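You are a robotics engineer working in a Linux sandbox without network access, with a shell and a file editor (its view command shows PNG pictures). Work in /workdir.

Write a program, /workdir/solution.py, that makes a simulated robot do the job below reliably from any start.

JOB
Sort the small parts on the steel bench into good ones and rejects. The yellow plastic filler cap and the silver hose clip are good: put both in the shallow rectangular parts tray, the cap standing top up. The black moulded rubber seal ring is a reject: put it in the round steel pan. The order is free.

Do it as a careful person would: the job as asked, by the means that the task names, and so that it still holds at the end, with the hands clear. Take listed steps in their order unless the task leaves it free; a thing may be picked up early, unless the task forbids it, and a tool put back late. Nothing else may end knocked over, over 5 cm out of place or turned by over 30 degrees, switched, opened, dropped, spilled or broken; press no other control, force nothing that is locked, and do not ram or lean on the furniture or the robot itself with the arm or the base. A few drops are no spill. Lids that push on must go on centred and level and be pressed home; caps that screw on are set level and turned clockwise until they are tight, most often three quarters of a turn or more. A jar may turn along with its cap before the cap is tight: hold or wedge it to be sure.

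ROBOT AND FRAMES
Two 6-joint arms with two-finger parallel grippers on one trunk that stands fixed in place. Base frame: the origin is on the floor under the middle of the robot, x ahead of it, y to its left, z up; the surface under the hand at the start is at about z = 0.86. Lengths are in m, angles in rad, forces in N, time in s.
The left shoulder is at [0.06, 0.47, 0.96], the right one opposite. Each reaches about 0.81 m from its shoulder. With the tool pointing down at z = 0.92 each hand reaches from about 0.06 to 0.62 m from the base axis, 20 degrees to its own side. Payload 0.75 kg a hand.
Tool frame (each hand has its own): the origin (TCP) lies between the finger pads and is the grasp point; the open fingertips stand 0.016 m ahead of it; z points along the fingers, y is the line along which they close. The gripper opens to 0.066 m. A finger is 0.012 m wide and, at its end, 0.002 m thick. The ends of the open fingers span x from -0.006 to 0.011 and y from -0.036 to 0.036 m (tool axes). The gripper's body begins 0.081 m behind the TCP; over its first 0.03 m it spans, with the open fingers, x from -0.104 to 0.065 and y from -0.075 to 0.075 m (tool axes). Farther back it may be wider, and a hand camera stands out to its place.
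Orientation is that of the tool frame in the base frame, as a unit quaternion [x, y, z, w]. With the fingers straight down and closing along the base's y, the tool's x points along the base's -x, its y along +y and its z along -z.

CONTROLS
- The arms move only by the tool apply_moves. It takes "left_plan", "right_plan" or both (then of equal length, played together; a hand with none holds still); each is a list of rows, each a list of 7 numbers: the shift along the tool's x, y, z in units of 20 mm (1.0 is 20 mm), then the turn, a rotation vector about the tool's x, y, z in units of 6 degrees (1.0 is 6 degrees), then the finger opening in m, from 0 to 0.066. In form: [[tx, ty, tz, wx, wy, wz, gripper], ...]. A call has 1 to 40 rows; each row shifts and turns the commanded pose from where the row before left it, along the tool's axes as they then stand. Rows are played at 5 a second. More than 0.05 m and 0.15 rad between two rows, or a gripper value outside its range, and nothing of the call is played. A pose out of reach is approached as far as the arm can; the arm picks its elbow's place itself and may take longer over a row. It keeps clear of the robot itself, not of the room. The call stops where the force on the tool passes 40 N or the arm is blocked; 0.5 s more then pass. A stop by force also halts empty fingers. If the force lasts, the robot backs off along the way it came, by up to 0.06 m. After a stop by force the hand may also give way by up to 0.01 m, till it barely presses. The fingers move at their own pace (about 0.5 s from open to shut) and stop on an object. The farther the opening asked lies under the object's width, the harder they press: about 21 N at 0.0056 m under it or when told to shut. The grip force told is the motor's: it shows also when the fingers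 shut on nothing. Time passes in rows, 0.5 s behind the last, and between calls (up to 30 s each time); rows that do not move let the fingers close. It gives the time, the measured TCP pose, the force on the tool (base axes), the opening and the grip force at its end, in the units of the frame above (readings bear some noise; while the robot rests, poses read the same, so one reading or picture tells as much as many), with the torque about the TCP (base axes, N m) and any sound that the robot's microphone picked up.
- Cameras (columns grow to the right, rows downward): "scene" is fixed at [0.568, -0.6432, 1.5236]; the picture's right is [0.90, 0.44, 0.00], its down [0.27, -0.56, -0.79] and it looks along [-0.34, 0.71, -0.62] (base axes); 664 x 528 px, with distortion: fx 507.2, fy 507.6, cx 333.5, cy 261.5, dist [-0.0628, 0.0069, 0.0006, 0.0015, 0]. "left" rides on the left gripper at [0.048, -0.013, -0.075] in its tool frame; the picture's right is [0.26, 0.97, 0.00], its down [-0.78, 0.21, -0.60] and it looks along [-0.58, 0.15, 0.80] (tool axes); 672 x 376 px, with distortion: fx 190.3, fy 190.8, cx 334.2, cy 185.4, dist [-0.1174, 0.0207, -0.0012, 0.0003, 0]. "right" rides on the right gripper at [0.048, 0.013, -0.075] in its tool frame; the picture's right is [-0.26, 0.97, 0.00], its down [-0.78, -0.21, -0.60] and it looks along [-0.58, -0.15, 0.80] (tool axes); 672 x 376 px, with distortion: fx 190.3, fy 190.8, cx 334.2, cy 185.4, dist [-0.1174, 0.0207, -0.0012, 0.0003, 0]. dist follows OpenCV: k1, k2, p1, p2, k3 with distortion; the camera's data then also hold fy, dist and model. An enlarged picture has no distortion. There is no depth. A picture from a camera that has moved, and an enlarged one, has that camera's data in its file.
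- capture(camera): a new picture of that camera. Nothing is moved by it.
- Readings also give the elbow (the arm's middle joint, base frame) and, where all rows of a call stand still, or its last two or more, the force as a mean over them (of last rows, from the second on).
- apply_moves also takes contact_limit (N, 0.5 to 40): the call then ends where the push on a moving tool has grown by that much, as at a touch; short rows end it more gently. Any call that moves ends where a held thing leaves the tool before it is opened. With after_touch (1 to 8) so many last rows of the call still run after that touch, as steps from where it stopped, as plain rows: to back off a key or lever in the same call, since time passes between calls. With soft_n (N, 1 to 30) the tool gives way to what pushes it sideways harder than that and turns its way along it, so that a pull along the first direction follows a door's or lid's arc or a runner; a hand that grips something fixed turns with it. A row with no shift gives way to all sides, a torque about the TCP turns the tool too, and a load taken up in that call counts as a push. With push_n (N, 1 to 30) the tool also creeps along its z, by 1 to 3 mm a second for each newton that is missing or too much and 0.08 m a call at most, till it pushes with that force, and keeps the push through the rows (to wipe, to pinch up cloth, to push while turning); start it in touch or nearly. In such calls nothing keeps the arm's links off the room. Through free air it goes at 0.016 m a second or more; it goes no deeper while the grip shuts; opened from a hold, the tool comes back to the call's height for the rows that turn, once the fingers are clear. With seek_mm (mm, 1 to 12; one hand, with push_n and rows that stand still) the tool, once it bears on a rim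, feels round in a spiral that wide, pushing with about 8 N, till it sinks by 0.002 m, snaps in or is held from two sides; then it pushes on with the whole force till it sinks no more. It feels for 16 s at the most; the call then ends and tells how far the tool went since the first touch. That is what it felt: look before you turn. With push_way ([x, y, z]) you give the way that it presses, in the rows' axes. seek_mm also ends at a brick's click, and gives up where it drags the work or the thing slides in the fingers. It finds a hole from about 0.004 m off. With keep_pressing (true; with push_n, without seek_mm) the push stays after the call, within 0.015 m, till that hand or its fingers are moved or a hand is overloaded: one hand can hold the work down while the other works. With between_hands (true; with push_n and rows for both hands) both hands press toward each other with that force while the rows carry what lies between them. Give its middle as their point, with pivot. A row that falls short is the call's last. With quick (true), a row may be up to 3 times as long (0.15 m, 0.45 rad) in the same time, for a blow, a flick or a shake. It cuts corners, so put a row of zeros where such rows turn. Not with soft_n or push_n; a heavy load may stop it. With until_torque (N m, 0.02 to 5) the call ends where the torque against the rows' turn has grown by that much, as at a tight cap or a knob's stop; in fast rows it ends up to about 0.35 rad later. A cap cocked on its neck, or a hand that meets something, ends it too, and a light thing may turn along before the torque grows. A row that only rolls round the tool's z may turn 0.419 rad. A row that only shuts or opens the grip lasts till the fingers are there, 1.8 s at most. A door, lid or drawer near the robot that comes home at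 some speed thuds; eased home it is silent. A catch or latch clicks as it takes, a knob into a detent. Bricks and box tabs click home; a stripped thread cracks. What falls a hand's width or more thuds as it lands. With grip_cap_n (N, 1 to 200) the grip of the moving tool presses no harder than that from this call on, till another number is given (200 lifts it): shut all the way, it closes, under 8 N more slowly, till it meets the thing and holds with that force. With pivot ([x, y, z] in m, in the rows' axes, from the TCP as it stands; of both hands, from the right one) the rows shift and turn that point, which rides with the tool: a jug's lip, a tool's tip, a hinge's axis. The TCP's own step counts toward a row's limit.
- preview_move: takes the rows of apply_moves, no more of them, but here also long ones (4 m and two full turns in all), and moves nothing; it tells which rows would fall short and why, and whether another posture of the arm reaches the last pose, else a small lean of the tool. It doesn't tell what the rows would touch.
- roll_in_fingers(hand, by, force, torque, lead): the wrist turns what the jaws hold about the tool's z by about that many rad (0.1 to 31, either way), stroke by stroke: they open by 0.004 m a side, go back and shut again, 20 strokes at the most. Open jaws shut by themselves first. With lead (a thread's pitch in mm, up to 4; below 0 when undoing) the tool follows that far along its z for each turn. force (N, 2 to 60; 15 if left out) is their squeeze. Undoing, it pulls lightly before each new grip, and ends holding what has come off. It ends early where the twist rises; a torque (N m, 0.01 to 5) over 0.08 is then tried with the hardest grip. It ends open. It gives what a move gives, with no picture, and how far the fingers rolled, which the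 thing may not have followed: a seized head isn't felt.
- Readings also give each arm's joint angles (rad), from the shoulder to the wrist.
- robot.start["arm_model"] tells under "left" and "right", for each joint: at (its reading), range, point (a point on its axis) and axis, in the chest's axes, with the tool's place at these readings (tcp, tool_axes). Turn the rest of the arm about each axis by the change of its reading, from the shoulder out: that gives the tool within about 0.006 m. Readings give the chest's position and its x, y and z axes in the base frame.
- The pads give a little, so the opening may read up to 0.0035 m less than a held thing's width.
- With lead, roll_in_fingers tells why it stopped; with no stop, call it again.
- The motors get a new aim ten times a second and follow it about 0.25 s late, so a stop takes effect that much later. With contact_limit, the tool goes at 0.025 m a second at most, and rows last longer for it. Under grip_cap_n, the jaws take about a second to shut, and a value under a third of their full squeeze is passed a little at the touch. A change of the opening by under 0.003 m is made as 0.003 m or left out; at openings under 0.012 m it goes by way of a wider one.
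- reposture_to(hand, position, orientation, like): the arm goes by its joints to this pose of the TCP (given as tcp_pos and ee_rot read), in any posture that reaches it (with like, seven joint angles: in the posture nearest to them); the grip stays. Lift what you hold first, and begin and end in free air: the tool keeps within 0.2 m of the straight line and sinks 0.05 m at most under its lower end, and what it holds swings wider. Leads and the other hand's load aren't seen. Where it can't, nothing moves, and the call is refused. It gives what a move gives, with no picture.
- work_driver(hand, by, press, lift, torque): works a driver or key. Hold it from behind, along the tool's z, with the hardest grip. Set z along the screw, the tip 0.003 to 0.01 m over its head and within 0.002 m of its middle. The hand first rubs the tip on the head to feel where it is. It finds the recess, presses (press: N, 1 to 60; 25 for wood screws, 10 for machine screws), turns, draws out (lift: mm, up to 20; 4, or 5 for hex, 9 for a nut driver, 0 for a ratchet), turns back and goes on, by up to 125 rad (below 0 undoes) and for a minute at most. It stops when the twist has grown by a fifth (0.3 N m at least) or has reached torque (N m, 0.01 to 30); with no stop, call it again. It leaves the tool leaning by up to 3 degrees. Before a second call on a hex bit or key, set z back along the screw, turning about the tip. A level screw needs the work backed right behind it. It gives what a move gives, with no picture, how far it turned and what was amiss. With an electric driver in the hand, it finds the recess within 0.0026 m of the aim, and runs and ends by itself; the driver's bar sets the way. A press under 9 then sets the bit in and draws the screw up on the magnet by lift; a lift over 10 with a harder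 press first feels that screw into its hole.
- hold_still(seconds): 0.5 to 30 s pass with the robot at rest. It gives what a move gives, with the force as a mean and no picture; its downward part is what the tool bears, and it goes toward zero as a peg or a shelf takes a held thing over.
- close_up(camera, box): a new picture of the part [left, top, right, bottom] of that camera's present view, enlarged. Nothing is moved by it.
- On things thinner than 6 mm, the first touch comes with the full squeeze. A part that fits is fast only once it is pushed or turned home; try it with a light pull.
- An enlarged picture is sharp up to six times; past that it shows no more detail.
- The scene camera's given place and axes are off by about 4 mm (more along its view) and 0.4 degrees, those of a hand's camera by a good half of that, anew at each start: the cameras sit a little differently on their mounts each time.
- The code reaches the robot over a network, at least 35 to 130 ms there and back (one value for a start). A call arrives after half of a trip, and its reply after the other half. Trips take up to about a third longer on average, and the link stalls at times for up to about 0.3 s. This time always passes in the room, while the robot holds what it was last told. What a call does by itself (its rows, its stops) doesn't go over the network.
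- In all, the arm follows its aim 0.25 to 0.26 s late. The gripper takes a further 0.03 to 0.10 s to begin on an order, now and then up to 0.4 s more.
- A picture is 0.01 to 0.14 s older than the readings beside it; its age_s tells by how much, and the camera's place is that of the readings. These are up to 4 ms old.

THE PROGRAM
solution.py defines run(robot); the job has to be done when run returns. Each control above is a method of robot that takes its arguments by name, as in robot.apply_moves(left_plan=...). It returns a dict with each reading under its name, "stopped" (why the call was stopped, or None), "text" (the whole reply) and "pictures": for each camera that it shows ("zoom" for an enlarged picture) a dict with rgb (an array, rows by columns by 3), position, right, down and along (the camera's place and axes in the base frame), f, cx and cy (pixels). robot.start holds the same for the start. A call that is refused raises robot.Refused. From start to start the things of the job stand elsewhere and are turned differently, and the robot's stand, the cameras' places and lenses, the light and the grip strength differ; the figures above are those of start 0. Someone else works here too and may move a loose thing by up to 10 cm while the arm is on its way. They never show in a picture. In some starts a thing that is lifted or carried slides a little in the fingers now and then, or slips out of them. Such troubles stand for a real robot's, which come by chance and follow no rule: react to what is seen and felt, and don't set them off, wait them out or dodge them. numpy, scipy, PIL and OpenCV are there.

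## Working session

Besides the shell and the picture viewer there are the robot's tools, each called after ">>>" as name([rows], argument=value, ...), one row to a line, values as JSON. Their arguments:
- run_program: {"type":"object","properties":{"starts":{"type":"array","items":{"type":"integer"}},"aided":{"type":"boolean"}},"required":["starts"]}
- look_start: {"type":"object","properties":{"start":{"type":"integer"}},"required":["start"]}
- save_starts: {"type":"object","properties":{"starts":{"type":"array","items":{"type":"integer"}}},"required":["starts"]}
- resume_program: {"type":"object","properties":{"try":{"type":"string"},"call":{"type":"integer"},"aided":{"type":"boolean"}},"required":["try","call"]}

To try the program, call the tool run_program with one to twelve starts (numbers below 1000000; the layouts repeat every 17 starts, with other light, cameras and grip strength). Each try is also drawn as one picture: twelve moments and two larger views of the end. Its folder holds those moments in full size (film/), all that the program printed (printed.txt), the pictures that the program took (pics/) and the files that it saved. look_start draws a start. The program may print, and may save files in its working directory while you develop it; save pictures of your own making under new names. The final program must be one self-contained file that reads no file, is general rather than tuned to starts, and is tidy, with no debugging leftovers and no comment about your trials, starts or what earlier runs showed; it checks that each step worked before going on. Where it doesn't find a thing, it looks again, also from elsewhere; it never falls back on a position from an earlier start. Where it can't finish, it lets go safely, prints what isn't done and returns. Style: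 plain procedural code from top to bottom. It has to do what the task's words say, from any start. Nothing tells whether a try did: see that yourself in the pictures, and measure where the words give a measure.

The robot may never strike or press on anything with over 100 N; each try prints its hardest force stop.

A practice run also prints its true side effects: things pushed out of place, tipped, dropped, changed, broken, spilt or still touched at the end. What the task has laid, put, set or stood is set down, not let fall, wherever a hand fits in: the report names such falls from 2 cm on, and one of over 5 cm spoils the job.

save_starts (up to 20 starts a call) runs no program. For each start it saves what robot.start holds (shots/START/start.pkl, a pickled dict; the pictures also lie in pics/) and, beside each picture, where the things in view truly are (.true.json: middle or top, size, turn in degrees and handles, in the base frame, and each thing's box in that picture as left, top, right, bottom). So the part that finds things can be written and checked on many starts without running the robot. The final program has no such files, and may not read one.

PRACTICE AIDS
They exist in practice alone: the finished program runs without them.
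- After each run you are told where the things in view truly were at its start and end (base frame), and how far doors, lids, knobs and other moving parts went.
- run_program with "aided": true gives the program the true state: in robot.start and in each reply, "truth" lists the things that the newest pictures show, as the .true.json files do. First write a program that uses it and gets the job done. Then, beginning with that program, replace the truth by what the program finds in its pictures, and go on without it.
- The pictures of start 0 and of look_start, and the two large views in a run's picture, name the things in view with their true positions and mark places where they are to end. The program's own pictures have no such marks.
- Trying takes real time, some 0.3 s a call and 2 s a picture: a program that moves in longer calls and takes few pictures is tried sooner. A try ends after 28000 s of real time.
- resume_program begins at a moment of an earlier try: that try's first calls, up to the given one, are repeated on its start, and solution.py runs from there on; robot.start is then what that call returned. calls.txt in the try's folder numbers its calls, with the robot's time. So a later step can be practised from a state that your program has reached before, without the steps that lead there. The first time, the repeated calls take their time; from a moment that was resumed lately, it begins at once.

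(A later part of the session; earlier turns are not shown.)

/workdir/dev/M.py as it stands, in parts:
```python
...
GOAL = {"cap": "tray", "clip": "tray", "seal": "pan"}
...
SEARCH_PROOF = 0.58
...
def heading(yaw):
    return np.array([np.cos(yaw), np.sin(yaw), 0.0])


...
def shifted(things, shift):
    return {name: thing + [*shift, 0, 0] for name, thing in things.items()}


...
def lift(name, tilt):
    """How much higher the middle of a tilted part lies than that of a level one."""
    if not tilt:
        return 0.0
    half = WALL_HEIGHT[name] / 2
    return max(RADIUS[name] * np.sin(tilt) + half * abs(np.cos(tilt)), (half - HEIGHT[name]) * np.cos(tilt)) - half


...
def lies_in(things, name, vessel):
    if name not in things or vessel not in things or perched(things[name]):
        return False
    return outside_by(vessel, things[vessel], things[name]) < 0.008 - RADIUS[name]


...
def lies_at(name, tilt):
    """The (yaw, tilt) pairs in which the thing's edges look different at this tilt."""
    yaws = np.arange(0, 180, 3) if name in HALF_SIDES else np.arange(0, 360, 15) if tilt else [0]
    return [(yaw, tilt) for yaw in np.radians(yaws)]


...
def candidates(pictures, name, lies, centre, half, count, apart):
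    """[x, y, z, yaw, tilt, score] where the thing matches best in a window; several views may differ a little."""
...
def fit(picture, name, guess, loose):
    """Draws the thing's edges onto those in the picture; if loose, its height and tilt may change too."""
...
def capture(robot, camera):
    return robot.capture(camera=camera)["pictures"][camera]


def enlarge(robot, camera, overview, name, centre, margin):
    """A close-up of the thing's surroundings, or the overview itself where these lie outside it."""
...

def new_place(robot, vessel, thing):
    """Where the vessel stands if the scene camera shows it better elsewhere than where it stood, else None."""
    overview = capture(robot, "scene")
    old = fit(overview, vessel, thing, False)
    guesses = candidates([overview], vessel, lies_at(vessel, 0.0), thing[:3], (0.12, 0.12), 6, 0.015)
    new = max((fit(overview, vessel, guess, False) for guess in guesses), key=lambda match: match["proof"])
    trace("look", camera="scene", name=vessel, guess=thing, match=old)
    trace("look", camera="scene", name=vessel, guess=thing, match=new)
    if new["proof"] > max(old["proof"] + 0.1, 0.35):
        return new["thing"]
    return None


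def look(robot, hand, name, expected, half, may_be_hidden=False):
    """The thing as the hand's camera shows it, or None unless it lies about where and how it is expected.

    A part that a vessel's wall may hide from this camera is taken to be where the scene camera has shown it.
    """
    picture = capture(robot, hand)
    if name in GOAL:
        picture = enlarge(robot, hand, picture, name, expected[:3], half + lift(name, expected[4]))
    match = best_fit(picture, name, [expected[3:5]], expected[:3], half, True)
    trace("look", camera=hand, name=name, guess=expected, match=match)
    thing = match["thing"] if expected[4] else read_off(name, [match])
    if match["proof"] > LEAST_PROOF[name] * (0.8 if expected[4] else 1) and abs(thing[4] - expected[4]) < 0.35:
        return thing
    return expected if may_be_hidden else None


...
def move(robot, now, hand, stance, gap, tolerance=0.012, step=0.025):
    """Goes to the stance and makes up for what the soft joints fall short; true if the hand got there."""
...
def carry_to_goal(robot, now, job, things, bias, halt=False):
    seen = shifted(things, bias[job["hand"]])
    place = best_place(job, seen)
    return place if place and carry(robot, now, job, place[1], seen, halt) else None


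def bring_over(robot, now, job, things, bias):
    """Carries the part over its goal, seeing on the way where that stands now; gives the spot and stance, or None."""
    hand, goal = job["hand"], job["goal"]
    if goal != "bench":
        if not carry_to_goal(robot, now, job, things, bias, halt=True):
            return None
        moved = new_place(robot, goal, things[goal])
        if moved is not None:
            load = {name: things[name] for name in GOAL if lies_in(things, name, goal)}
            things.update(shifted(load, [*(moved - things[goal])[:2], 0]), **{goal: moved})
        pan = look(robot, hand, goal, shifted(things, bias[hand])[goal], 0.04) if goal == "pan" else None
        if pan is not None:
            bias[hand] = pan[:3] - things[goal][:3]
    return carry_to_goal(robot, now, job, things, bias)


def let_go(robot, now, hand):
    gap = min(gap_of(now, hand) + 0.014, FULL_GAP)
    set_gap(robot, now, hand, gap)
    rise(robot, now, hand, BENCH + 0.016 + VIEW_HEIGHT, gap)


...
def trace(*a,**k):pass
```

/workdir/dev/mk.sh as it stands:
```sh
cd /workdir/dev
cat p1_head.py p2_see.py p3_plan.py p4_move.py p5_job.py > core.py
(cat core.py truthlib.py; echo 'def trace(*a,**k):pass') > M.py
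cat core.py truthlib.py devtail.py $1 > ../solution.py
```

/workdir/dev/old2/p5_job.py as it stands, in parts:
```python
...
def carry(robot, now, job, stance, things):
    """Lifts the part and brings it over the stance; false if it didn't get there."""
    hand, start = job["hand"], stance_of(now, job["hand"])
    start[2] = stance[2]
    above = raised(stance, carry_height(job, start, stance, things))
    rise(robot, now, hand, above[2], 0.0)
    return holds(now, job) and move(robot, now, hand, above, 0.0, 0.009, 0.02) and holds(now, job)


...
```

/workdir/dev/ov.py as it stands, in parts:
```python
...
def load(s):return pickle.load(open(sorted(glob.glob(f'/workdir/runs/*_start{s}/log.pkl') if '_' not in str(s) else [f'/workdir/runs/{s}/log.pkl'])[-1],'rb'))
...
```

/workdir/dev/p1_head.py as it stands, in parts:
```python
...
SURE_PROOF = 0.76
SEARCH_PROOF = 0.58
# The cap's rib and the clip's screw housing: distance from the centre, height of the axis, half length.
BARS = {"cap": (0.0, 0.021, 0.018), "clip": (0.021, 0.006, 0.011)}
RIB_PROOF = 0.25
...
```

>>> run_program(starts=[600,601,602,603,604,605,606,607,608], aided=true)

```text
start 600: the program ran to its end; ended at 170 s after 177 calls; force stops 0; side effects: none; picture: runs/019_start600/film.png
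truly, at the start (base frame, m): oil filler cap middle [0.38, 0.07, 0.873], turned -90.0 degrees; parts tray top [0.57, 0.07, 0.863], turned -90.0 degrees; 36 mm hose clip middle [0.36, -0.068, 0.866], turned 71.0 degrees; 72 mm oil seal middle [0.326, 0.199, 0.865], turned 97.0 degrees; drip pan middle [0.433, 0.476, 0.893], turned 111.0 degrees; parts tray middle [0.57, 0.07, 0.875], turned -90.0 degrees; fitting bench bushes drawer middle [0.392, 0.16, 0.721], slid to 0.0 (shut 0.0, open 0.288); combination spanner middle [0.58, 0.409, 0.864], turned -96.0 degrees
truly, at the end (base frame, m): oil filler cap middle [0.559, 0.127, 0.876], turned 1.0 degrees; parts tray top [0.567, 0.065, 0.863], turned -90.0 degrees; 36 mm hose clip middle [0.595, 0.071, 0.869], turned 122.0 degrees; 72 mm oil seal middle [0.427, 0.487, 0.869], turned 131.0 degrees; drip pan middle [0.431, 0.471, 0.893], turned 110.0 degrees; combination spanner middle [0.58, 0.409, 0.864], turned -96.0 degrees
truly, parts that move: fitting bench bushes drawer slides from 0 (shut) to 288 (open) mm: 0 at the start, 0 to 0 on the way, 0 at the end; fitting bench springs drawer slides from 0 (shut) to 288 (open) mm: 0 at the start, 0 to 0 on the way, 0 at the end; valve spring retainer slides from 0 (shut) to 18 (open) mm: -0 at the start, -0 to -0 on the way, -0 at the end
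Done: the cap and the clip are in the tray, the seal is in the pan.

start 601: the program ran to its end; ended at 146 s after 148 calls; force stops 0; side effects: none; picture: runs/019_start601/film.png
truly, at the start (base frame, m): oil filler cap middle [0.33, -0.18, 0.873], turned -90.0 degrees; parts tray top [0.52, -0.18, 0.863], turned -90.0 degrees; 36 mm hose clip middle [0.389, -0.314, 0.866], turned 156.0 degrees; 72 mm oil seal middle [0.353, -0.073, 0.865], turned 61.0 degrees; drip pan middle [0.34, 0.214, 0.893], turned -58.0 degrees; sponge middle [0.52, -0.35, 0.876]; parts tray middle [0.52, -0.18, 0.875], turned -90.0 degrees; combination spanner middle [0.53, 0.159, 0.864], turned -96.0 degrees; fitting bench bushes drawer middle [0.342, -0.09, 0.721], slid to 0.0 (shut 0.0, open 0.288); wrench socket middle [0.65, 0.08, 0.879], turned -90.0 degrees
truly, at the end (base frame, m): oil filler cap middle [0.509, -0.135, 0.876], turned -123.0 degrees; parts tray top [0.52, -0.173, 0.863], turned -90.0 degrees; 36 mm hose clip middle [0.533, -0.223, 0.869], turned 178.0 degrees; 72 mm oil seal middle [0.362, 0.229, 0.869], turned 125.0 degrees; drip pan middle [0.338, 0.217, 0.893], turned -59.0 degrees; sponge middle [0.52, -0.35, 0.876]
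truly, parts that move: fitting bench bushes drawer slides from 0 (shut) to 288 (open) mm: 0 at the start, 0 to 0 on the way, 0 at the end; fitting bench sockets drawer slides from 0 (shut) to 288 (open) mm: 0 at the start, 0 to 0 on the way, 0 at the end; valve spring retainer slides from 0 (shut) to 18 (open) mm: -0 at the start, -0 to -0 on the way, -0 at the end
Done: the cap and the clip are in the tray, the seal is in the pan.

start 602: the program ran to its end; ended at 154 s after 152 calls; force stops 0; side effects: none; picture: runs/019_start602/film.png
truly, at the start (base frame, m): oil filler cap middle [0.43, -0.03, 0.873], turned -90.0 degrees; parts tray top [0.62, -0.03, 0.863], turned -90.0 degrees; 36 mm hose clip middle [0.469, -0.19, 0.866], turned 28.0 degrees; 72 mm oil seal middle [0.428, 0.082, 0.865], turned -126.0 degrees; drip pan middle [0.464, 0.28, 0.893], turned -90.0 degrees; fitting bench bushes drawer middle [0.442, 0.06, 0.721], slid to 0.0 (shut 0.0, open 0.288); parts tray middle [0.62, -0.03, 0.875], turned -90.0 degrees; sponge middle [0.62, -0.2, 0.876]
truly, at the end (base frame, m): oil filler cap middle [0.639, -0.041, 0.876], turned -89.0 degrees; parts tray top [0.619, -0.03, 0.863], turned -90.0 degrees; 36 mm hose clip middle [0.612, -0.1, 0.869], turned -4.0 degrees; 72 mm oil seal middle [0.448, 0.254, 0.869], turned -119.0 degrees; drip pan middle [0.457, 0.278, 0.893], turned -90.0 degrees
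truly, parts that move: fitting bench bushes drawer slides from 0 (shut) to 288 (open) mm: 0 at the start, 0 to 0 on the way, 0 at the end; fitting bench springs drawer slides from 0 (shut) to 288 (open) mm: 0 at the start, 0 to 0 on the way, 0 at the end; valve spring retainer slides from 0 (shut) to 18 (open) mm: -0 at the start, -0 to -0 on the way, -0 at the end; fitting bench sockets drawer slides from 0 (shut) to 288 (open) mm: 0 at the start, 0 to 0 on the way, 0 at the end
Done: the cap and the clip are in the tray, the seal is in the pan.

start 603: the program ran to its end; ended at 234 s after 211 calls; force stops 0; side effects: none; picture: runs/019_start603/film.png
truly, at the start (base frame, m): oil filler cap middle [0.43, -0.08, 0.873], turned -90.0 degrees; parts tray top [0.62, -0.08, 0.863], turned -90.0 degrees; 36 mm hose clip middle [0.349, -0.125, 0.866], turned -110.0 degrees; 72 mm oil seal middle [0.397, 0.023, 0.865], turned 97.0 degrees; drip pan middle [0.449, 0.231, 0.893], turned 37.0 degrees; sponge middle [0.62, -0.25, 0.876]; parts tray middle [0.62, -0.08, 0.875], turned -90.0 degrees; fitting bench bushes drawer middle [0.442, 0.01, 0.721], slid to 0.0 (shut 0.0, open 0.288)
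truly, at the end (base frame, m): oil filler cap middle [0.657, -0.092, 0.876], turned -105.0 degrees; parts tray top [0.62, -0.082, 0.863], turned -90.0 degrees; 36 mm hose clip middle [0.615, -0.144, 0.869], turned 5.0 degrees; 72 mm oil seal middle [0.447, 0.203, 0.869], turned 98.0 degrees; drip pan middle [0.448, 0.227, 0.893], turned 37.0 degrees
truly, parts that move: fitting bench bushes drawer slides from 0 (shut) to 288 (open) mm: 0 at the start, 0 to 0 on the way, 0 at the end; fitting bench sockets drawer slides from 0 (shut) to 288 (open) mm: 0 at the start, 0 to 0 on the way, 0 at the end; fitting bench springs drawer slides from 0 (shut) to 288 (open) mm: 0 at the start, 0 to 0 on the way, 0 at the end; valve spring retainer slides from 0 (shut) to 18 (open) mm: -0 at the start, -0 to -0 on the way, -0 at the end
Done: the cap and the clip are in the tray, the seal is in the pan.

start 604: the program ran to its end; ended at 177 s after 171 calls; force stops 0; side effects: none; picture: runs/019_start604/film.png
truly, at the start (base frame, m): oil filler cap middle [0.33, -0.08, 0.873], turned -90.0 degrees; parts tray top [0.52, -0.08, 0.863], turned -90.0 degrees; 36 mm hose clip middle [0.4, -0.271, 0.866], turned -158.0 degrees; 72 mm oil seal middle [0.35, 0.049, 0.865], turned 36.0 degrees; drip pan middle [0.4, 0.277, 0.893], turned -7.0 degrees; sponge middle [0.52, -0.25, 0.876]; parts tray middle [0.52, -0.08, 0.875], turned -90.0 degrees; combination spanner middle [0.53, 0.259, 0.864], turned -96.0 degrees; fitting bench bushes drawer middle [0.342, 0.01, 0.721], slid to 0.0 (shut 0.0, open 0.288)
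truly, at the end (base frame, m): oil filler cap middle [0.53, -0.067, 0.876], turned -93.0 degrees; parts tray top [0.516, -0.078, 0.863], turned -90.0 degrees; 36 mm hose clip middle [0.503, -0.129, 0.869], turned -170.0 degrees; 72 mm oil seal middle [0.415, 0.258, 0.869], turned 97.0 degrees; drip pan middle [0.401, 0.275, 0.893], turned -6.0 degrees; 62 mm ball bearing middle [0.59, 0.4, 0.869], turned -90.0 degrees
truly, parts that move: fitting bench bushes drawer slides from 0 (shut) to 288 (open) mm: 0 at the start, 0 to 0 on the way, 0 at the end; fitting bench sockets drawer slides from 0 (shut) to 288 (open) mm: 0 at the start, 0 to 0 on the way, 0 at the end; fitting bench springs drawer slides from 0 (shut) to 288 (open) mm: 0 at the start, 0 to 0 on the way, 0 at the end; valve spring retainer slides from 0 (shut) to 18 (open) mm: -0 at the start, -0 to -0 on the way, -0 at the end; spring tester ram slides from 0 (shut) to 36 (open) mm: -0 at the start, -0 to -0 on the way, -0 at the end
Done: the cap and the clip are in the tray, the seal is in the pan.

start 605: the program ran to its end; ended at 173 s after 155 calls; force stops 0; side effects: none; picture: runs/019_start605/film.png
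truly, at the start (base frame, m): oil filler cap middle [0.38, 0.07, 0.873], turned -90.0 degrees; parts tray top [0.57, 0.07, 0.863], turned -90.0 degrees; 36 mm hose clip middle [0.416, -0.062, 0.866], turned 83.0 degrees; 72 mm oil seal middle [0.428, 0.161, 0.865], turned 168.0 degrees; drip pan middle [0.429, 0.465, 0.893], turned -33.0 degrees; sponge middle [0.57, -0.1, 0.876]; parts tray middle [0.57, 0.07, 0.875], turned -90.0 degrees
truly, at the end (base frame, m): oil filler cap middle [0.56, 0.124, 0.876], turned -30.0 degrees; parts tray top [0.571, 0.066, 0.863], turned -90.0 degrees; 36 mm hose clip middle [0.577, 0.062, 0.869], turned 110.0 degrees; 72 mm oil seal middle [0.43, 0.438, 0.869], turned -175.0 degrees; drip pan middle [0.429, 0.461, 0.893], turned -33.0 degrees; combination spanner middle [0.58, 0.409, 0.864], turned -96.0 degrees
truly, parts that move: fitting bench bushes drawer slides from 0 (shut) to 288 (open) mm: 0 at the start, 0 to 0 on the way, 0 at the end; fitting bench springs drawer slides from 0 (shut) to 288 (open) mm: 0 at the start, 0 to 0 on the way, 0 at the end; valve spring retainer slides from 0 (shut) to 18 (open) mm: -0 at the start, -0 to -0 on the way, -0 at the end; fitting bench sockets drawer slides from 0 (shut) to 288 (open) mm: 0 at the start, 0 to 0 on the way, 0 at the end; fitting bench nuts drawer slides from 0 (shut) to 288 (open) mm: 0 at the start, 0 to 0 on the way, 0 at the end
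Done: the cap and the clip are in the tray, the seal is in the pan.

start 606: the program ran to its end; ended at 157 s after 160 calls; force stops 0; side effects: none; picture: runs/019_start606/film.png
truly, at the start (base frame, m): oil filler cap middle [0.33, -0.08, 0.873], turned -90.0 degrees; parts tray top [0.52, -0.08, 0.863], turned -90.0 degrees; 36 mm hose clip middle [0.299, -0.197, 0.866], turned -131.0 degrees; 72 mm oil seal middle [0.344, 0.039, 0.865], turned -39.0 degrees; drip pan middle [0.371, 0.334, 0.893], turned 107.0 degrees; combination spanner middle [0.53, 0.259, 0.864], turned -96.0 degrees; parts tray middle [0.52, -0.08, 0.875], turned -90.0 degrees; sponge middle [0.52, -0.25, 0.876]; wrench socket middle [0.65, 0.18, 0.879], turned -90.0 degrees; fitting bench bushes drawer middle [0.342, 0.01, 0.721], slid to 0.0 (shut 0.0, open 0.288); 62 mm ball bearing middle [0.59, 0.4, 0.869], turned -90.0 degrees; valve spring retainer middle [0.69, 0.29, 0.899], slid to -0.0 (shut 0.0, open 0.018)
truly, at the end (base frame, m): oil filler cap middle [0.524, -0.075, 0.876], turned -90.0 degrees; parts tray top [0.519, -0.079, 0.863], turned -90.0 degrees; 36 mm hose clip middle [0.501, -0.132, 0.869], turned -164.0 degrees; 72 mm oil seal middle [0.362, 0.309, 0.869], turned -28.0 degrees; drip pan middle [0.369, 0.33, 0.893], turned 106.0 degrees; 62 mm ball bearing middle [0.59, 0.4, 0.869], turned -90.0 degrees
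truly, parts that move: fitting bench bushes drawer slides from 0 (shut) to 288 (open) mm: 0 at the start, 0 to 0 on the way, 0 at the end; valve spring retainer slides from 0 (shut) to 18 (open) mm: -0 at the start, -0 to -0 on the way, -0 at the end; fitting bench springs drawer slides from 0 (shut) to 288 (open) mm: 0 at the start, 0 to 0 on the way, 0 at the end
Done: the cap and the clip are in the tray, the seal is in the pan.

start 607: the program ran to its end; ended at 163 s after 151 calls; force stops 0; side effects: none; picture: runs/019_start607/film.png
truly, at the start (base frame, m): oil filler cap middle [0.33, -0.08, 0.873], turned -90.0 degrees; parts tray top [0.52, -0.08, 0.863], turned -90.0 degrees; 36 mm hose clip middle [0.26, -0.138, 0.866], turned -65.0 degrees; 72 mm oil seal middle [0.31, 0.009, 0.865], turned -124.0 degrees; drip pan middle [0.311, 0.156, 0.893], turned -87.0 degrees; sponge middle [0.52, -0.25, 0.876]; parts tray middle [0.52, -0.08, 0.875], turned -90.0 degrees; combination spanner middle [0.53, 0.259, 0.864], turned -96.0 degrees; fitting bench bushes drawer middle [0.342, 0.01, 0.721], slid to 0.0 (shut 0.0, open 0.288)
truly, at the end (base frame, m): oil filler cap middle [0.508, -0.131, 0.876], turned -154.0 degrees; parts tray top [0.52, -0.08, 0.863], turned -90.0 degrees; 36 mm hose clip middle [0.532, -0.066, 0.869], turned -108.0 degrees; 72 mm oil seal middle [0.339, 0.158, 0.869], turned -134.0 degrees; drip pan middle [0.311, 0.159, 0.893], turned -87.0 degrees; 62 mm ball bearing middle [0.59, 0.4, 0.869], turned -90.0 degrees
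truly, parts that move: fitting bench bushes drawer slides from 0 (shut) to 288 (open) mm: 0 at the start, 0 to 0 on the way, 0 at the end; fitting bench sockets drawer slides from 0 (shut) to 288 (open) mm: 0 at the start, 0 to 0 on the way, 0 at the end; fitting bench springs drawer slides from 0 (shut) to 288 (open) mm: 0 at the start, 0 to 0 on the way, 0 at the end; valve spring retainer slides from 0 (shut) to 18 (open) mm: -0 at the start, -0 to -0 on the way, -0 at the end
Done: the cap and the clip are in the tray, the seal is in the pan.

start 608: the program ran to its end; ended at 168 s after 174 calls; force stops 0; side effects: none; picture: runs/019_start608/film.png
truly, at the start (base frame, m): oil filler cap middle [0.33, 0.07, 0.873], turned -90.0 degrees; parts tray top [0.52, 0.07, 0.863], turned -90.0 degrees; 36 mm hose clip middle [0.391, 0.092, 0.866], turned -176.0 degrees; 72 mm oil seal middle [0.29, 0.178, 0.865], turned 139.0 degrees; drip pan middle [0.354, 0.353, 0.893], turned 95.0 degrees; combination spanner middle [0.53, 0.409, 0.864], turned -96.0 degrees; wrench socket middle [0.65, 0.33, 0.879], turned -90.0 degrees; 62 mm ball bearing middle [0.59, 0.55, 0.869], turned -90.0 degrees; valve spring retainer middle [0.69, 0.44, 0.899], slid to -0.0 (shut 0.0, open 0.018); valve spring middle [0.69, 0.44, 0.874], turned -90.0 degrees; valve spring retainer middle [0.69, 0.51, 0.899], slid to -0.0 (shut 0.0, open 0.018); parts tray middle [0.52, 0.07, 0.875], turned -90.0 degrees; valve spring middle [0.69, 0.51, 0.874], turned -90.0 degrees; fitting bench bushes drawer middle [0.342, 0.16, 0.721], slid to 0.0 (shut 0.0, open 0.288)
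truly, at the end (base frame, m): oil filler cap middle [0.532, 0.061, 0.876], turned -91.0 degrees; parts tray top [0.52, 0.072, 0.863], turned -90.0 degrees; 36 mm hose clip middle [0.509, 0.119, 0.869], turned 170.0 degrees; 72 mm oil seal middle [0.363, 0.34, 0.869], turned 164.0 degrees; drip pan middle [0.356, 0.357, 0.893], turned 95.0 degrees; combination spanner middle [0.53, 0.409, 0.864], turned -96.0 degrees; 62 mm ball bearing middle [0.59, 0.55, 0.869], turned -90.0 degrees
truly, parts that move: valve spring retainer slides from 0 (shut) to 18 (open) mm: -0 at the start, -0 to -0 on the way, -0 at the end; fitting bench bushes drawer slides from 0 (shut) to 288 (open) mm: 0 at the start, 0 to 0 on the way, 0 at the end; fitting bench springs drawer slides from 0 (shut) to 288 (open) mm: 0 at the start, 0 to 0 on the way, 0 at the end
Done: the cap and the clip are in the tray, the seal is in the pan.
```

```bash
cd /workdir; python dev/rep.py 019 | sed -E 's/(ex-?0\.[0-9]+ ){6,}/ex.. /g; s/RIB [^]]*\][^]]*\]//g' | cut -c1-200; grep -h -E 'LOOK (left|right) pan' runs/019*/trace.txt | cut -c1-120; sed -n '/GRIP/,/SET/p' runs/019_start600/trace.txt | cut -c1-110 | head -60
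```

```text
019_start600 
    @4.0 seal->pan l0 c0.9 .89 .75 T3.3 G8.6 s.89 s.90 .56 S10.0,8.4 .92 
    @46.2 cap->tray l20 c1.4 .95 .00 N 
    @66.8 cap->tray l20 c1.5 .95 .96 T1.2 G46.2 s.89 s.89 S-3.4,46.0 .71 
    @116.4 clip->tray l35 c3.0 .91 .87 T1.5 G32.7 s.91 s.92 S-1.4,32.5 .71
019_start601 
    @5.9 cap->tray r5 c0.1 .96 .96 T6.4 G46.5 s.84 s.84 S6.3,46.4 .93 
    @51.4 clip->tray r0 c0.2 .93 .90 T5.7 G35.1 s.80 s.82 S5.7,35.1 .88 
    @94.5 seal->pan l15 c2.3 .59(-8,-16,6) .76 T-4.4 G12.2 s.91 s.91 .45 S2.5,12.0 .87
019_start602 
    @6.2 seal->pan l5 c0.9 .70 .65 T-3.8 G8.6 s.79 s.79 .54 S9.0,8.6 .90 
    @54.1 clip->tray r35 c5.3 .91 .91 T3.4 G32.4 s.89 s.89 S6.0,32.0 .66 
    @101.8 cap->tray r45 c5.3 .94 .94 T2.5 G46.1 s.87 s.87 S1.7,46.1 .70
019_start603 
    @5.9 seal->pan l5 c1.1 .72 .69 T-0.4 G9.2 s.80 s.80 .56(-5,-3,-17) S15.5,9.0 .86(1,-9,18) ex0.88 
  @87.4 FOUND seal [440,191]y0t0 true [([0.447,0.203,0.869],0)] s.67 
    @87.4 clip->tray r25 c2.2 .92 .92 T2.4 G32.2 [LOST t108.2 +6s z0.951] FFalse 
    @117.9 clip->tray r25 c2.6 .89 .90 T1.0 G32.4 s.89 s.89 S0.7,32.4 .88 
    @162.5 cap->tray r45 c4.1 .93 .00 N 
    @182.1 cap->tray r45 c4.1 .95 .95 T0.5 G46.0 s.87 s.87 S0.3,45.6 .60
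019_start604 
    @5.8 clip->tray r10 c0.2 .88 .90 T1.3 G32.8 s.83 s.84 S0.9,32.2 .87 
    @53.5 cap->tray r20 c0.9 .96 .95 T2.8 G45.6 s.85 s.84 S3.6,45.6 .87 
    @100.2 seal->pan l0 c0.9 .86(1,17,-1) .16 N 
    @122.7 seal->pan l0 c1.0 .75 .72 T2.0 G11.4 s.76 s.76 .60 S2.3,11.2 .89
019_start605 
    @5.8 seal->pan l0 c0.9 .63(9,-17,-2) .74 T4.3 G10.6 s.80 s.80 .82 S14.9,10.2 .87 
    @52.2 cap->tray l20 c1.5 .95(-1,-8,19) .95 T3.2 G45.8 s.85 s.84 S1.8,45.8 .74 
    @96.5 clip->tray l35 c3.5 .89 .83 T3.4 G34.6 s.86 s.86 S3.2,32.3 .60 ex0.79 
  @173.2 FOUND clip [586,43]y111t0 true [([0.577,0.062,0.869],0)] s.66(-13,21,0)
019_start606 
    @5.8 clip->tray r10 c0.3 .91 .88 T5.9 G32.8 s.86 s.86 S5.5,32.3 .89 
    @51.9 seal->pan l0 c0.9 .75 .76 T-3.5 G8.4 s.56 s.56 .49 S10.7,8.4 .91(-3,-5,15) 
    @100.6 cap->tray r20 c0.9 .93 .93 T4.8 G45.8 s.80 s.82 S10.2,45.1 .78
019_start607 
    @6.0 cap->tray r10 c0.4 .96 .96 T0.1 G45.4 s.88 s.88 S8.9,45.4 .96 
    @57.3 seal->pan l0 c0.9 .82(20,8,-2) .75 T0.3 G12.0 s.78 s.78 .32 S2.9,11.6 .85 
    @106.7 clip->tray r25 c1.6 .92 .91 T1.3 G32.5 s.90 s.90 S3.2,32.5 .93
019_start608 
    @3.1 clip->tray l10 c0.5 .91 .26(16,-3,-12) N 
    @23.9 clip->tray l10 c0.5 .91 .92 T-1.5 G34.0 s.89 s.89 S-1.2,32.3 .91 
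    @71.3 seal->pan l0 c0.9 .89 .68 T-2.5 G8.6 s.90 s.94 .75 S-3.1,8.6 .92 
    @117.5 cap->tray l25 c1.6 .95 .94 T-2.2 G45.9 s.87 s.87 S-3.7,45.9 .95
@27.6 LOOK left pan p=0.56 at [423, 470, 851] d=[-8, -10, -8] tilt 3 true-err [-10, -6, -9]
@119.2 LOOK left pan p=0.45 at [338, 208, 860] d=[1, -3, -5] tilt 2 true-err [-2, -6, 0]
@32.0 LOOK left pan p=0.54 at [454, 271, 853] d=[-4, -3, -13] tilt 3 true-err [-10, -9, -7]
@30.7 LOOK left pan p=0.56 at [443, 225, 847] d=[-5, -3, -17] tilt 4 true-err [-6, -6, -13]
@148.6 LOOK left pan p=0.60 at [410, 284, 859] d=[11, 3, 0] tilt 2 true-err [10, 7, -1]
@31.6 LOOK left pan p=0.82 at [432, 460, 845] d=[1, 4, -11] tilt 2 true-err [3, -5, -15]
@80.5 LOOK left pan p=0.49 at [365, 326, 850] d=[1, 1, -12] tilt 2 true-err [-6, -8, -10]
@83.1 LOOK left pan p=0.32 at [341, 172, 859] d=[13, 5, 2] tilt 2 true-err [30, 16, -1]
@95.5 LOOK left pan p=0.75 at [363, 357, 864] d=[10, 2, 1] tilt 2 true-err [9, 4, 4]
@21.5 GRIP gap=8.6
    22.9 left n=4 [0.301, 0.1806, 0.8977] gap 0.0086 F [-1.4, -0.3, -9.6]  
    23.9 left n=2 [0.3035, 0.1757, 0.9165] gap 0.0086 F [-0.8, -0.9, -10.4]  
    25.0 left n=3 [0.3025, 0.1742, 0.966] gap 0.0084 F [0.2, -0.2, -9.1]  
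    27.6 left n=10 [0.3801, 0.3373, 0.9719] gap 0.0084 F [14.6, -6.0, 1.6]  
@27.6 LOOK scene pan p=0.89 at [430, 481, 860] d=[-1, -1, 0] tilt 0 true-err [-3, 5, 0]
@27.6 LOOK scene pan p=0.90 at [430, 481, 860] d=[-1, -1, 0] tilt 0 true-err [-3, 5, 0]
@27.6 LOOK left pan p=0.56 at [423, 470, 851] d=[-8, -10, -8] tilt 3 true-err [-10, -6, -9]
    30.1 left n=7 [0.4195, 0.4604, 0.9677] gap 0.0084 F [-14.3, 0.1, -3.6]  
    30.9 left n=1 [0.4266, 0.4616, 0.9589] gap 0.0084 F [-15.2, 1.4, -2.4]  
    32.3 left n=4 [0.4316, 0.4603, 0.9339] gap 0.0084 F [2.7, 0.5, 6.9]  
    33.6 left n=4 [0.4288, 0.4602, 0.9036] gap 0.0084 F [2.2, 0.6, 7.1]  
    34.8 left n=3 [0.428, 0.4588, 0.8843] gap 0.0084 F [2.4, -0.8, 7.5]  
    35.5 left n=1 [0.4276, 0.4597, 0.88] gap 0.0084 F [4.4, -0.7, 14.5]  
    36.3 left n=1 [0.4279, 0.4599, 0.8797] gap 0.0084 F [4.1, -0.6, 26.2]  
    37.0 left n=1 [0.428, 0.4599, 0.8799] gap 0.0084 F [3.2, -1.9, 19.0]  
@37.0 SET above=10.0 gap=8.4
@86.5 GRIP gap=46.2
    87.9 left n=4 [0.3199, 0.0651, 0.8957] gap 0.0462 F [-1.4, 1.2, -9.9]  
    89.1 left n=3 [0.3223, 0.06, 0.9222] gap 0.0462 F [-0.6, 0.2, -10.6]  
    89.8 left n=1 [0.3229, 0.0609, 0.9397] gap 0.0462 F [1.3, 2.1, -10.1]  
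    93.4 left n=15 [0.4186, 0.0853, 0.9605] gap 0.0462 F [-12.8, 16.7, -4.4]  
    94.3 left n=2 [0.4236, 0.0864, 0.9443] gap 0.0462 F [1.6, -3.2, 6.7]  
@94.3 LOOK scene tray p=0.89 at [570, 71, 860] d=[0, -3, 0] tilt 0 true-err [0, 1, 0]
@94.3 LOOK scene tray p=0.89 at [570, 71, 860] d=[0, -3, 0] tilt 0 true-err [0, 1, 0]
    97.3 left n=8 [0.5625, 0.1355, 0.9333] gap 0.0462 F [-23.8, 18.4, -5.3]  
    98.7 left n=4 [0.5663, 0.132, 0.9114] gap 0.0462 F [4.5, -5.0, 6.9]  
    99.7 left n=2 [0.566, 0.1319, 0.8961] gap 0.0462 F [4.6, -3.7, 5.8]  
    100.4 left n=1 [0.5665, 0.1337, 0.8886] gap 0.0462 F [0.8, 0.0, 4.6]  
    101.2 left n=1 [0.5649, 0.1317, 0.8849] gap 0.0462 F [6.0, -3.4, 5.9]  
    101.9 left n=1 [0.565, 0.1311, 0.8826] gap 0.0462 F [4.6, -2.8, 5.5]  
    102.7 left n=1 [0.5655, 0.131, 0.8818] gap 0.0462 F [8.3, -6.0, 8.8]  
    103.5 left n=1 [0.5659, 0.1313, 0.8809] gap 0.046 F [18.3, -14.7, 13.7]  
    104.3 left n=1 [0.5659, 0.1313, 0.8809] gap 0.046 F [14.9, -12.1, 12.7]  
    105.2 left n=1 [0.5654, 0.1315, 0.881] gap 0.046 F [-16.6, 13.7, 4.2]  
    105.9 left n=1 [0.564, 0.1322, 0.8813] gap 0.046 F [-19.5, 15.4, 1.1]  
@105.9 SET above=-3.4 gap=46.0
@136.6 GRIP gap=32.7
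    138.0 left n=4 [0.3604, -0.0676, 0.898] gap 0.0327 F [-5.8, 6.3, -7.4]  
    139.2 left n=3 [0.3613, -0.0687, 0.9187] gap 0.0327 F [2.7, -3.8, -8.7]  
    140.0 left n=1 [0.361, -0.0703, 0.9427] gap 0.0327 F [-0.3, -0.7, -9.6]  
    142.5 left n=9 [0.4263, -0.0341, 0.9494] gap 0.0327 F [13.1, -17.4, -0.8]  
@142.5 LOOK scene tray p=0.91 at [570, 66, 860] d=[-1, -3, 0] tilt 0 true-err [-1, 0, 0]
@142.5 LOOK scene tray p=0.92 at [570, 66, 860] d=[-1, -4, 0] tilt 0 true-err [-1, 0, 0]
    146.1 left n=11 [0.5985, 0.0711, 0.9652] gap 0.0327 F [-28.1, 16.8, -6.8]  
    147.0 left n=2 [0.6047, 0.0712, 0.9427] gap 0.0327 F [-29.0, 17.0, -4.3]  
    148.4 left n=4 [0.6065, 0.0714, 0.9188] gap 0.0327 F [5.0, -5.0, 6.6]  
    149.6 left n=3 [0.6055, 0.0723, 0.9003] gap 0.0327 F [5.7, -3.6, 6.0]  
    150.3 left n=1 [0.6054, 0.0735, 0.8951] gap 0.0327 F [6.1, -2.9, 6.1]  
    151.2 left n=1 [0.6046, 0.0739, 0.8906] gap 0.0327 F [5.9, -3.6, 5.5]  
    152.0 left n=1 [0.6046, 0.073, 0.8881] gap 0.0327 F [4.6, -3.0, 5.2]  
    152.8 left n=1 [0.6053, 0.0709, 0.8866] gap 0.0325 F [19.1, -10.5, 10.5]  
    153.5 left n=1 [0.6043, 0.0711, 0.8865] gap 0.0325 F [-9.9, 7.8, 3.3]  
    154.3 left n=1 [0.6041, 0.0711, 0.8864] gap 0.0325 F [4.9, -3.4, 8.9]  
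    155.2 left n=1 [0.603, 0.0721, 0.8864] gap 0.0325 F [11.7, -6.3, 10.9]  
@155.2 SET above=-1.4 gap=32.5
```

```bash
cd /workdir/dev; cat > t_pan.py <<'E'
from M import *
import pickle,glob,sys
for pre in sys.argv[1:]:
  R=[]
  for f in sorted(glob.glob(f'../runs/{pre}*/log.pkl')):
    L=pickle.load(open(f,'rb'));pl=None;st=False
    for e in L:
        if e['tag']=='job':pl=None;st=False
        if e['tag']=='look' and e['name']=='pan' and e['camera']!='scene':pl=e
        if e['tag']=='set':st=True
        if e['tag']=='look' and e['name']=='seal' and st and pl and 'pan' in pl['T'] and e['camera']!='scene':
            m=pl['match'];ok=m['proof']>.42
            believed=(m['thing'] if ok else pl['guess'])[:2]
            planned=e['guess'][:2]-believed;true=e['T']['seal'][:2]-pl['T']['pan'][:2]
            err=true-planned;d=believed-pl['guess'][:2]
            R.append(np.array([np.linalg.norm(planned),np.linalg.norm(true),np.linalg.norm(err),np.linalg.norm(err-d),np.linalg.norm(err-d/2)])*1000);st=False
  R=np.array(R);print(pre,len(R),'planned,true,err with look,err without, half');print(np.round(np.percentile(R,[50,90,100],axis=0)))
E
python t_pan.py '01[3568]' 019
```

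```text
01[3568] 44 planned,true,err with look,err without, half
[[20. 23.  8.  6.  6.]
 [20. 29. 14. 12. 10.]
 [22. 34. 16. 14. 13.]]
019 9 planned,true,err with look,err without, half
[[20. 27. 10.  8.  8.]
 [20. 29. 15. 12. 12.]
 [22. 31. 17. 12. 15.]]
```

```bash
cd /workdir/dev; cp old2/p5_job.py p5_job.py; python - <<'E'
p=open('p5_job.py').read()
p=p.replace("move(robot, now, hand, above, 0.0, 0.009, 0.02)","move(robot, now, hand, above, 0.0, 0.02, 0.02)")
a=p.index('def bring_over(');b=p.index('def let_go(')
p=p[:a]+'''def bring_over(robot, now, job, things, bias):
    """Carries the part over its goal and follows that if it has been moved; gives the spot and stance, or None."""
    goal = job["goal"]
    place = carry_to_goal(robot, now, job, things, bias)
    moved = new_place(robot, goal, things[goal]) if place and goal != "bench" else None
    if moved is None:
        return place
    load = {name: things[name] for name in GOAL if lies_in(things, name, goal)}
    things.update(shifted(load, [*(moved - things[goal])[:2], 0]), **{goal: moved})
    return carry_to_goal(robot, now, job, things, bias)


'''+p[b:]
open('p5_job.py','w').write(p)
p=open('p2_see.py').read()
a=p.index('def new_place(');b=p.index('def look(')
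p=p[:a]+'''def new_place(robot, vessel, thing):
    """Where the vessel stands if the scene camera shows it clearly elsewhere than where it stood, else None."""
    overview = capture(robot, "scene")
    old = fit(overview, vessel, thing, False)
    trace("look", camera="scene", name=vessel, guess=thing, match=old)
    if old["proof"] > SEARCH_PROOF:
        return None
    guesses = candidates([overview], vessel, lies_at(vessel, 0.0), thing[:3], (0.12, 0.12), 6, 0.015)
    new = max((fit(overview, vessel, guess, False) for guess in guesses), key=lambda match: match["proof"])
    trace("look", camera="scene", name=vessel, guess=thing, match=new)
    if new["proof"] > max(old["proof"] + 0.1, 0.35) and np.linalg.norm(new["thing"][:2] - thing[:2]) > 0.025:
        return new["thing"]
    return None


'''+p[b:]
p=p.replace('''    picture = capture(robot, hand)
    if name in GOAL:
        picture = enlarge(robot, hand, picture, name, expected[:3], half + lift(name, expected[4]))
''','''    picture = enlarge(robot, hand, capture(robot, hand), name, expected[:3], half + lift(name, expected[4]))
''')
p=p.replace('"""The thing as the hand\'s camera shows it, or None unless','"""The part as the hand\'s camera shows it, or None unless')
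open('p2_see.py','w').write(p)
E
sh mk.sh; cat > t_mv.py <<'E'
from M import *
import pickle,glob,time
R={};F=[]
rng=np.random.default_rng(0)
for f in sorted(glob.glob('../runs/01[3568]*/log.pkl'))[::2]:
    L=pickle.load(open(f,'rb'));seen=None
    for e in L:
        if e['tag']=='look' and e['camera']=='scene' and e['name'] in('tray','pan') and e['t']!=seen:
            seen=e['t'];n=e['name'];pic=e['match']['picture'];g=e['guess']
            if e['match']['proof']<.35:continue
            for k in range(6):
                d=rng.uniform(.025,.1)*heading(rng.uniform(0,6.3) if k>1 else g[3]+k*np.pi)
                p=fit(pic,n,g+[*d,0,0],False)['proof']
                R.setdefault((n,k<2),[]).append(p)
            R.setdefault((n,'same'),[]).append(e['match']['proof'])
for k,v in R.items():print(k,len(v),np.round(np.percentile(v,[0,10,50,90,98,100]),2),'share>0.58',np.mean(np.array(v)>.58).round(2))
t=time.time();fit(pic,n,g,False);print(time.time()-t)
E
python t_mv.py
```

```text
('tray', True) 94 [0.26 0.34 0.45 0.53 0.56 0.59] share>0.58 0.01
('tray', False) 188 [0.05 0.14 0.22 0.44 0.54 0.62] share>0.58 0.01
('tray', 'same') 47 [0.5  0.65 0.74 0.8  0.81 0.81] share>0.58 0.98
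('pan', True) 50 [0.1  0.16 0.24 0.33 0.35 0.4 ] share>0.58 0.0
('pan', False) 100 [0.08 0.14 0.24 0.32 0.36 0.39] share>0.58 0.0
('pan', 'same') 25 [0.54 0.58 0.7  0.78 0.8  0.8 ] share>0.58 0.88
0.03282046318054199
```

```bash
cd /workdir/dev; python - <<'E'
p=open('p1_head.py').read()
p=p.replace("SEARCH_PROOF = 0.58\n","SEARCH_PROOF = 0.58\nUNMOVED_PROOF = 0.58\n")
open('p1_head.py','w').write(p)
p=open('p2_see.py').read()
p=p.replace('if old["proof"] > SEARCH_PROOF:','if old["proof"] > UNMOVED_PROOF:')
open('p2_see.py','w').write(p)
E
sh mk.sh; python -m py_compile ../solution.py && echo ok; rm -rf ../__pycache__
```

```text
ok
```

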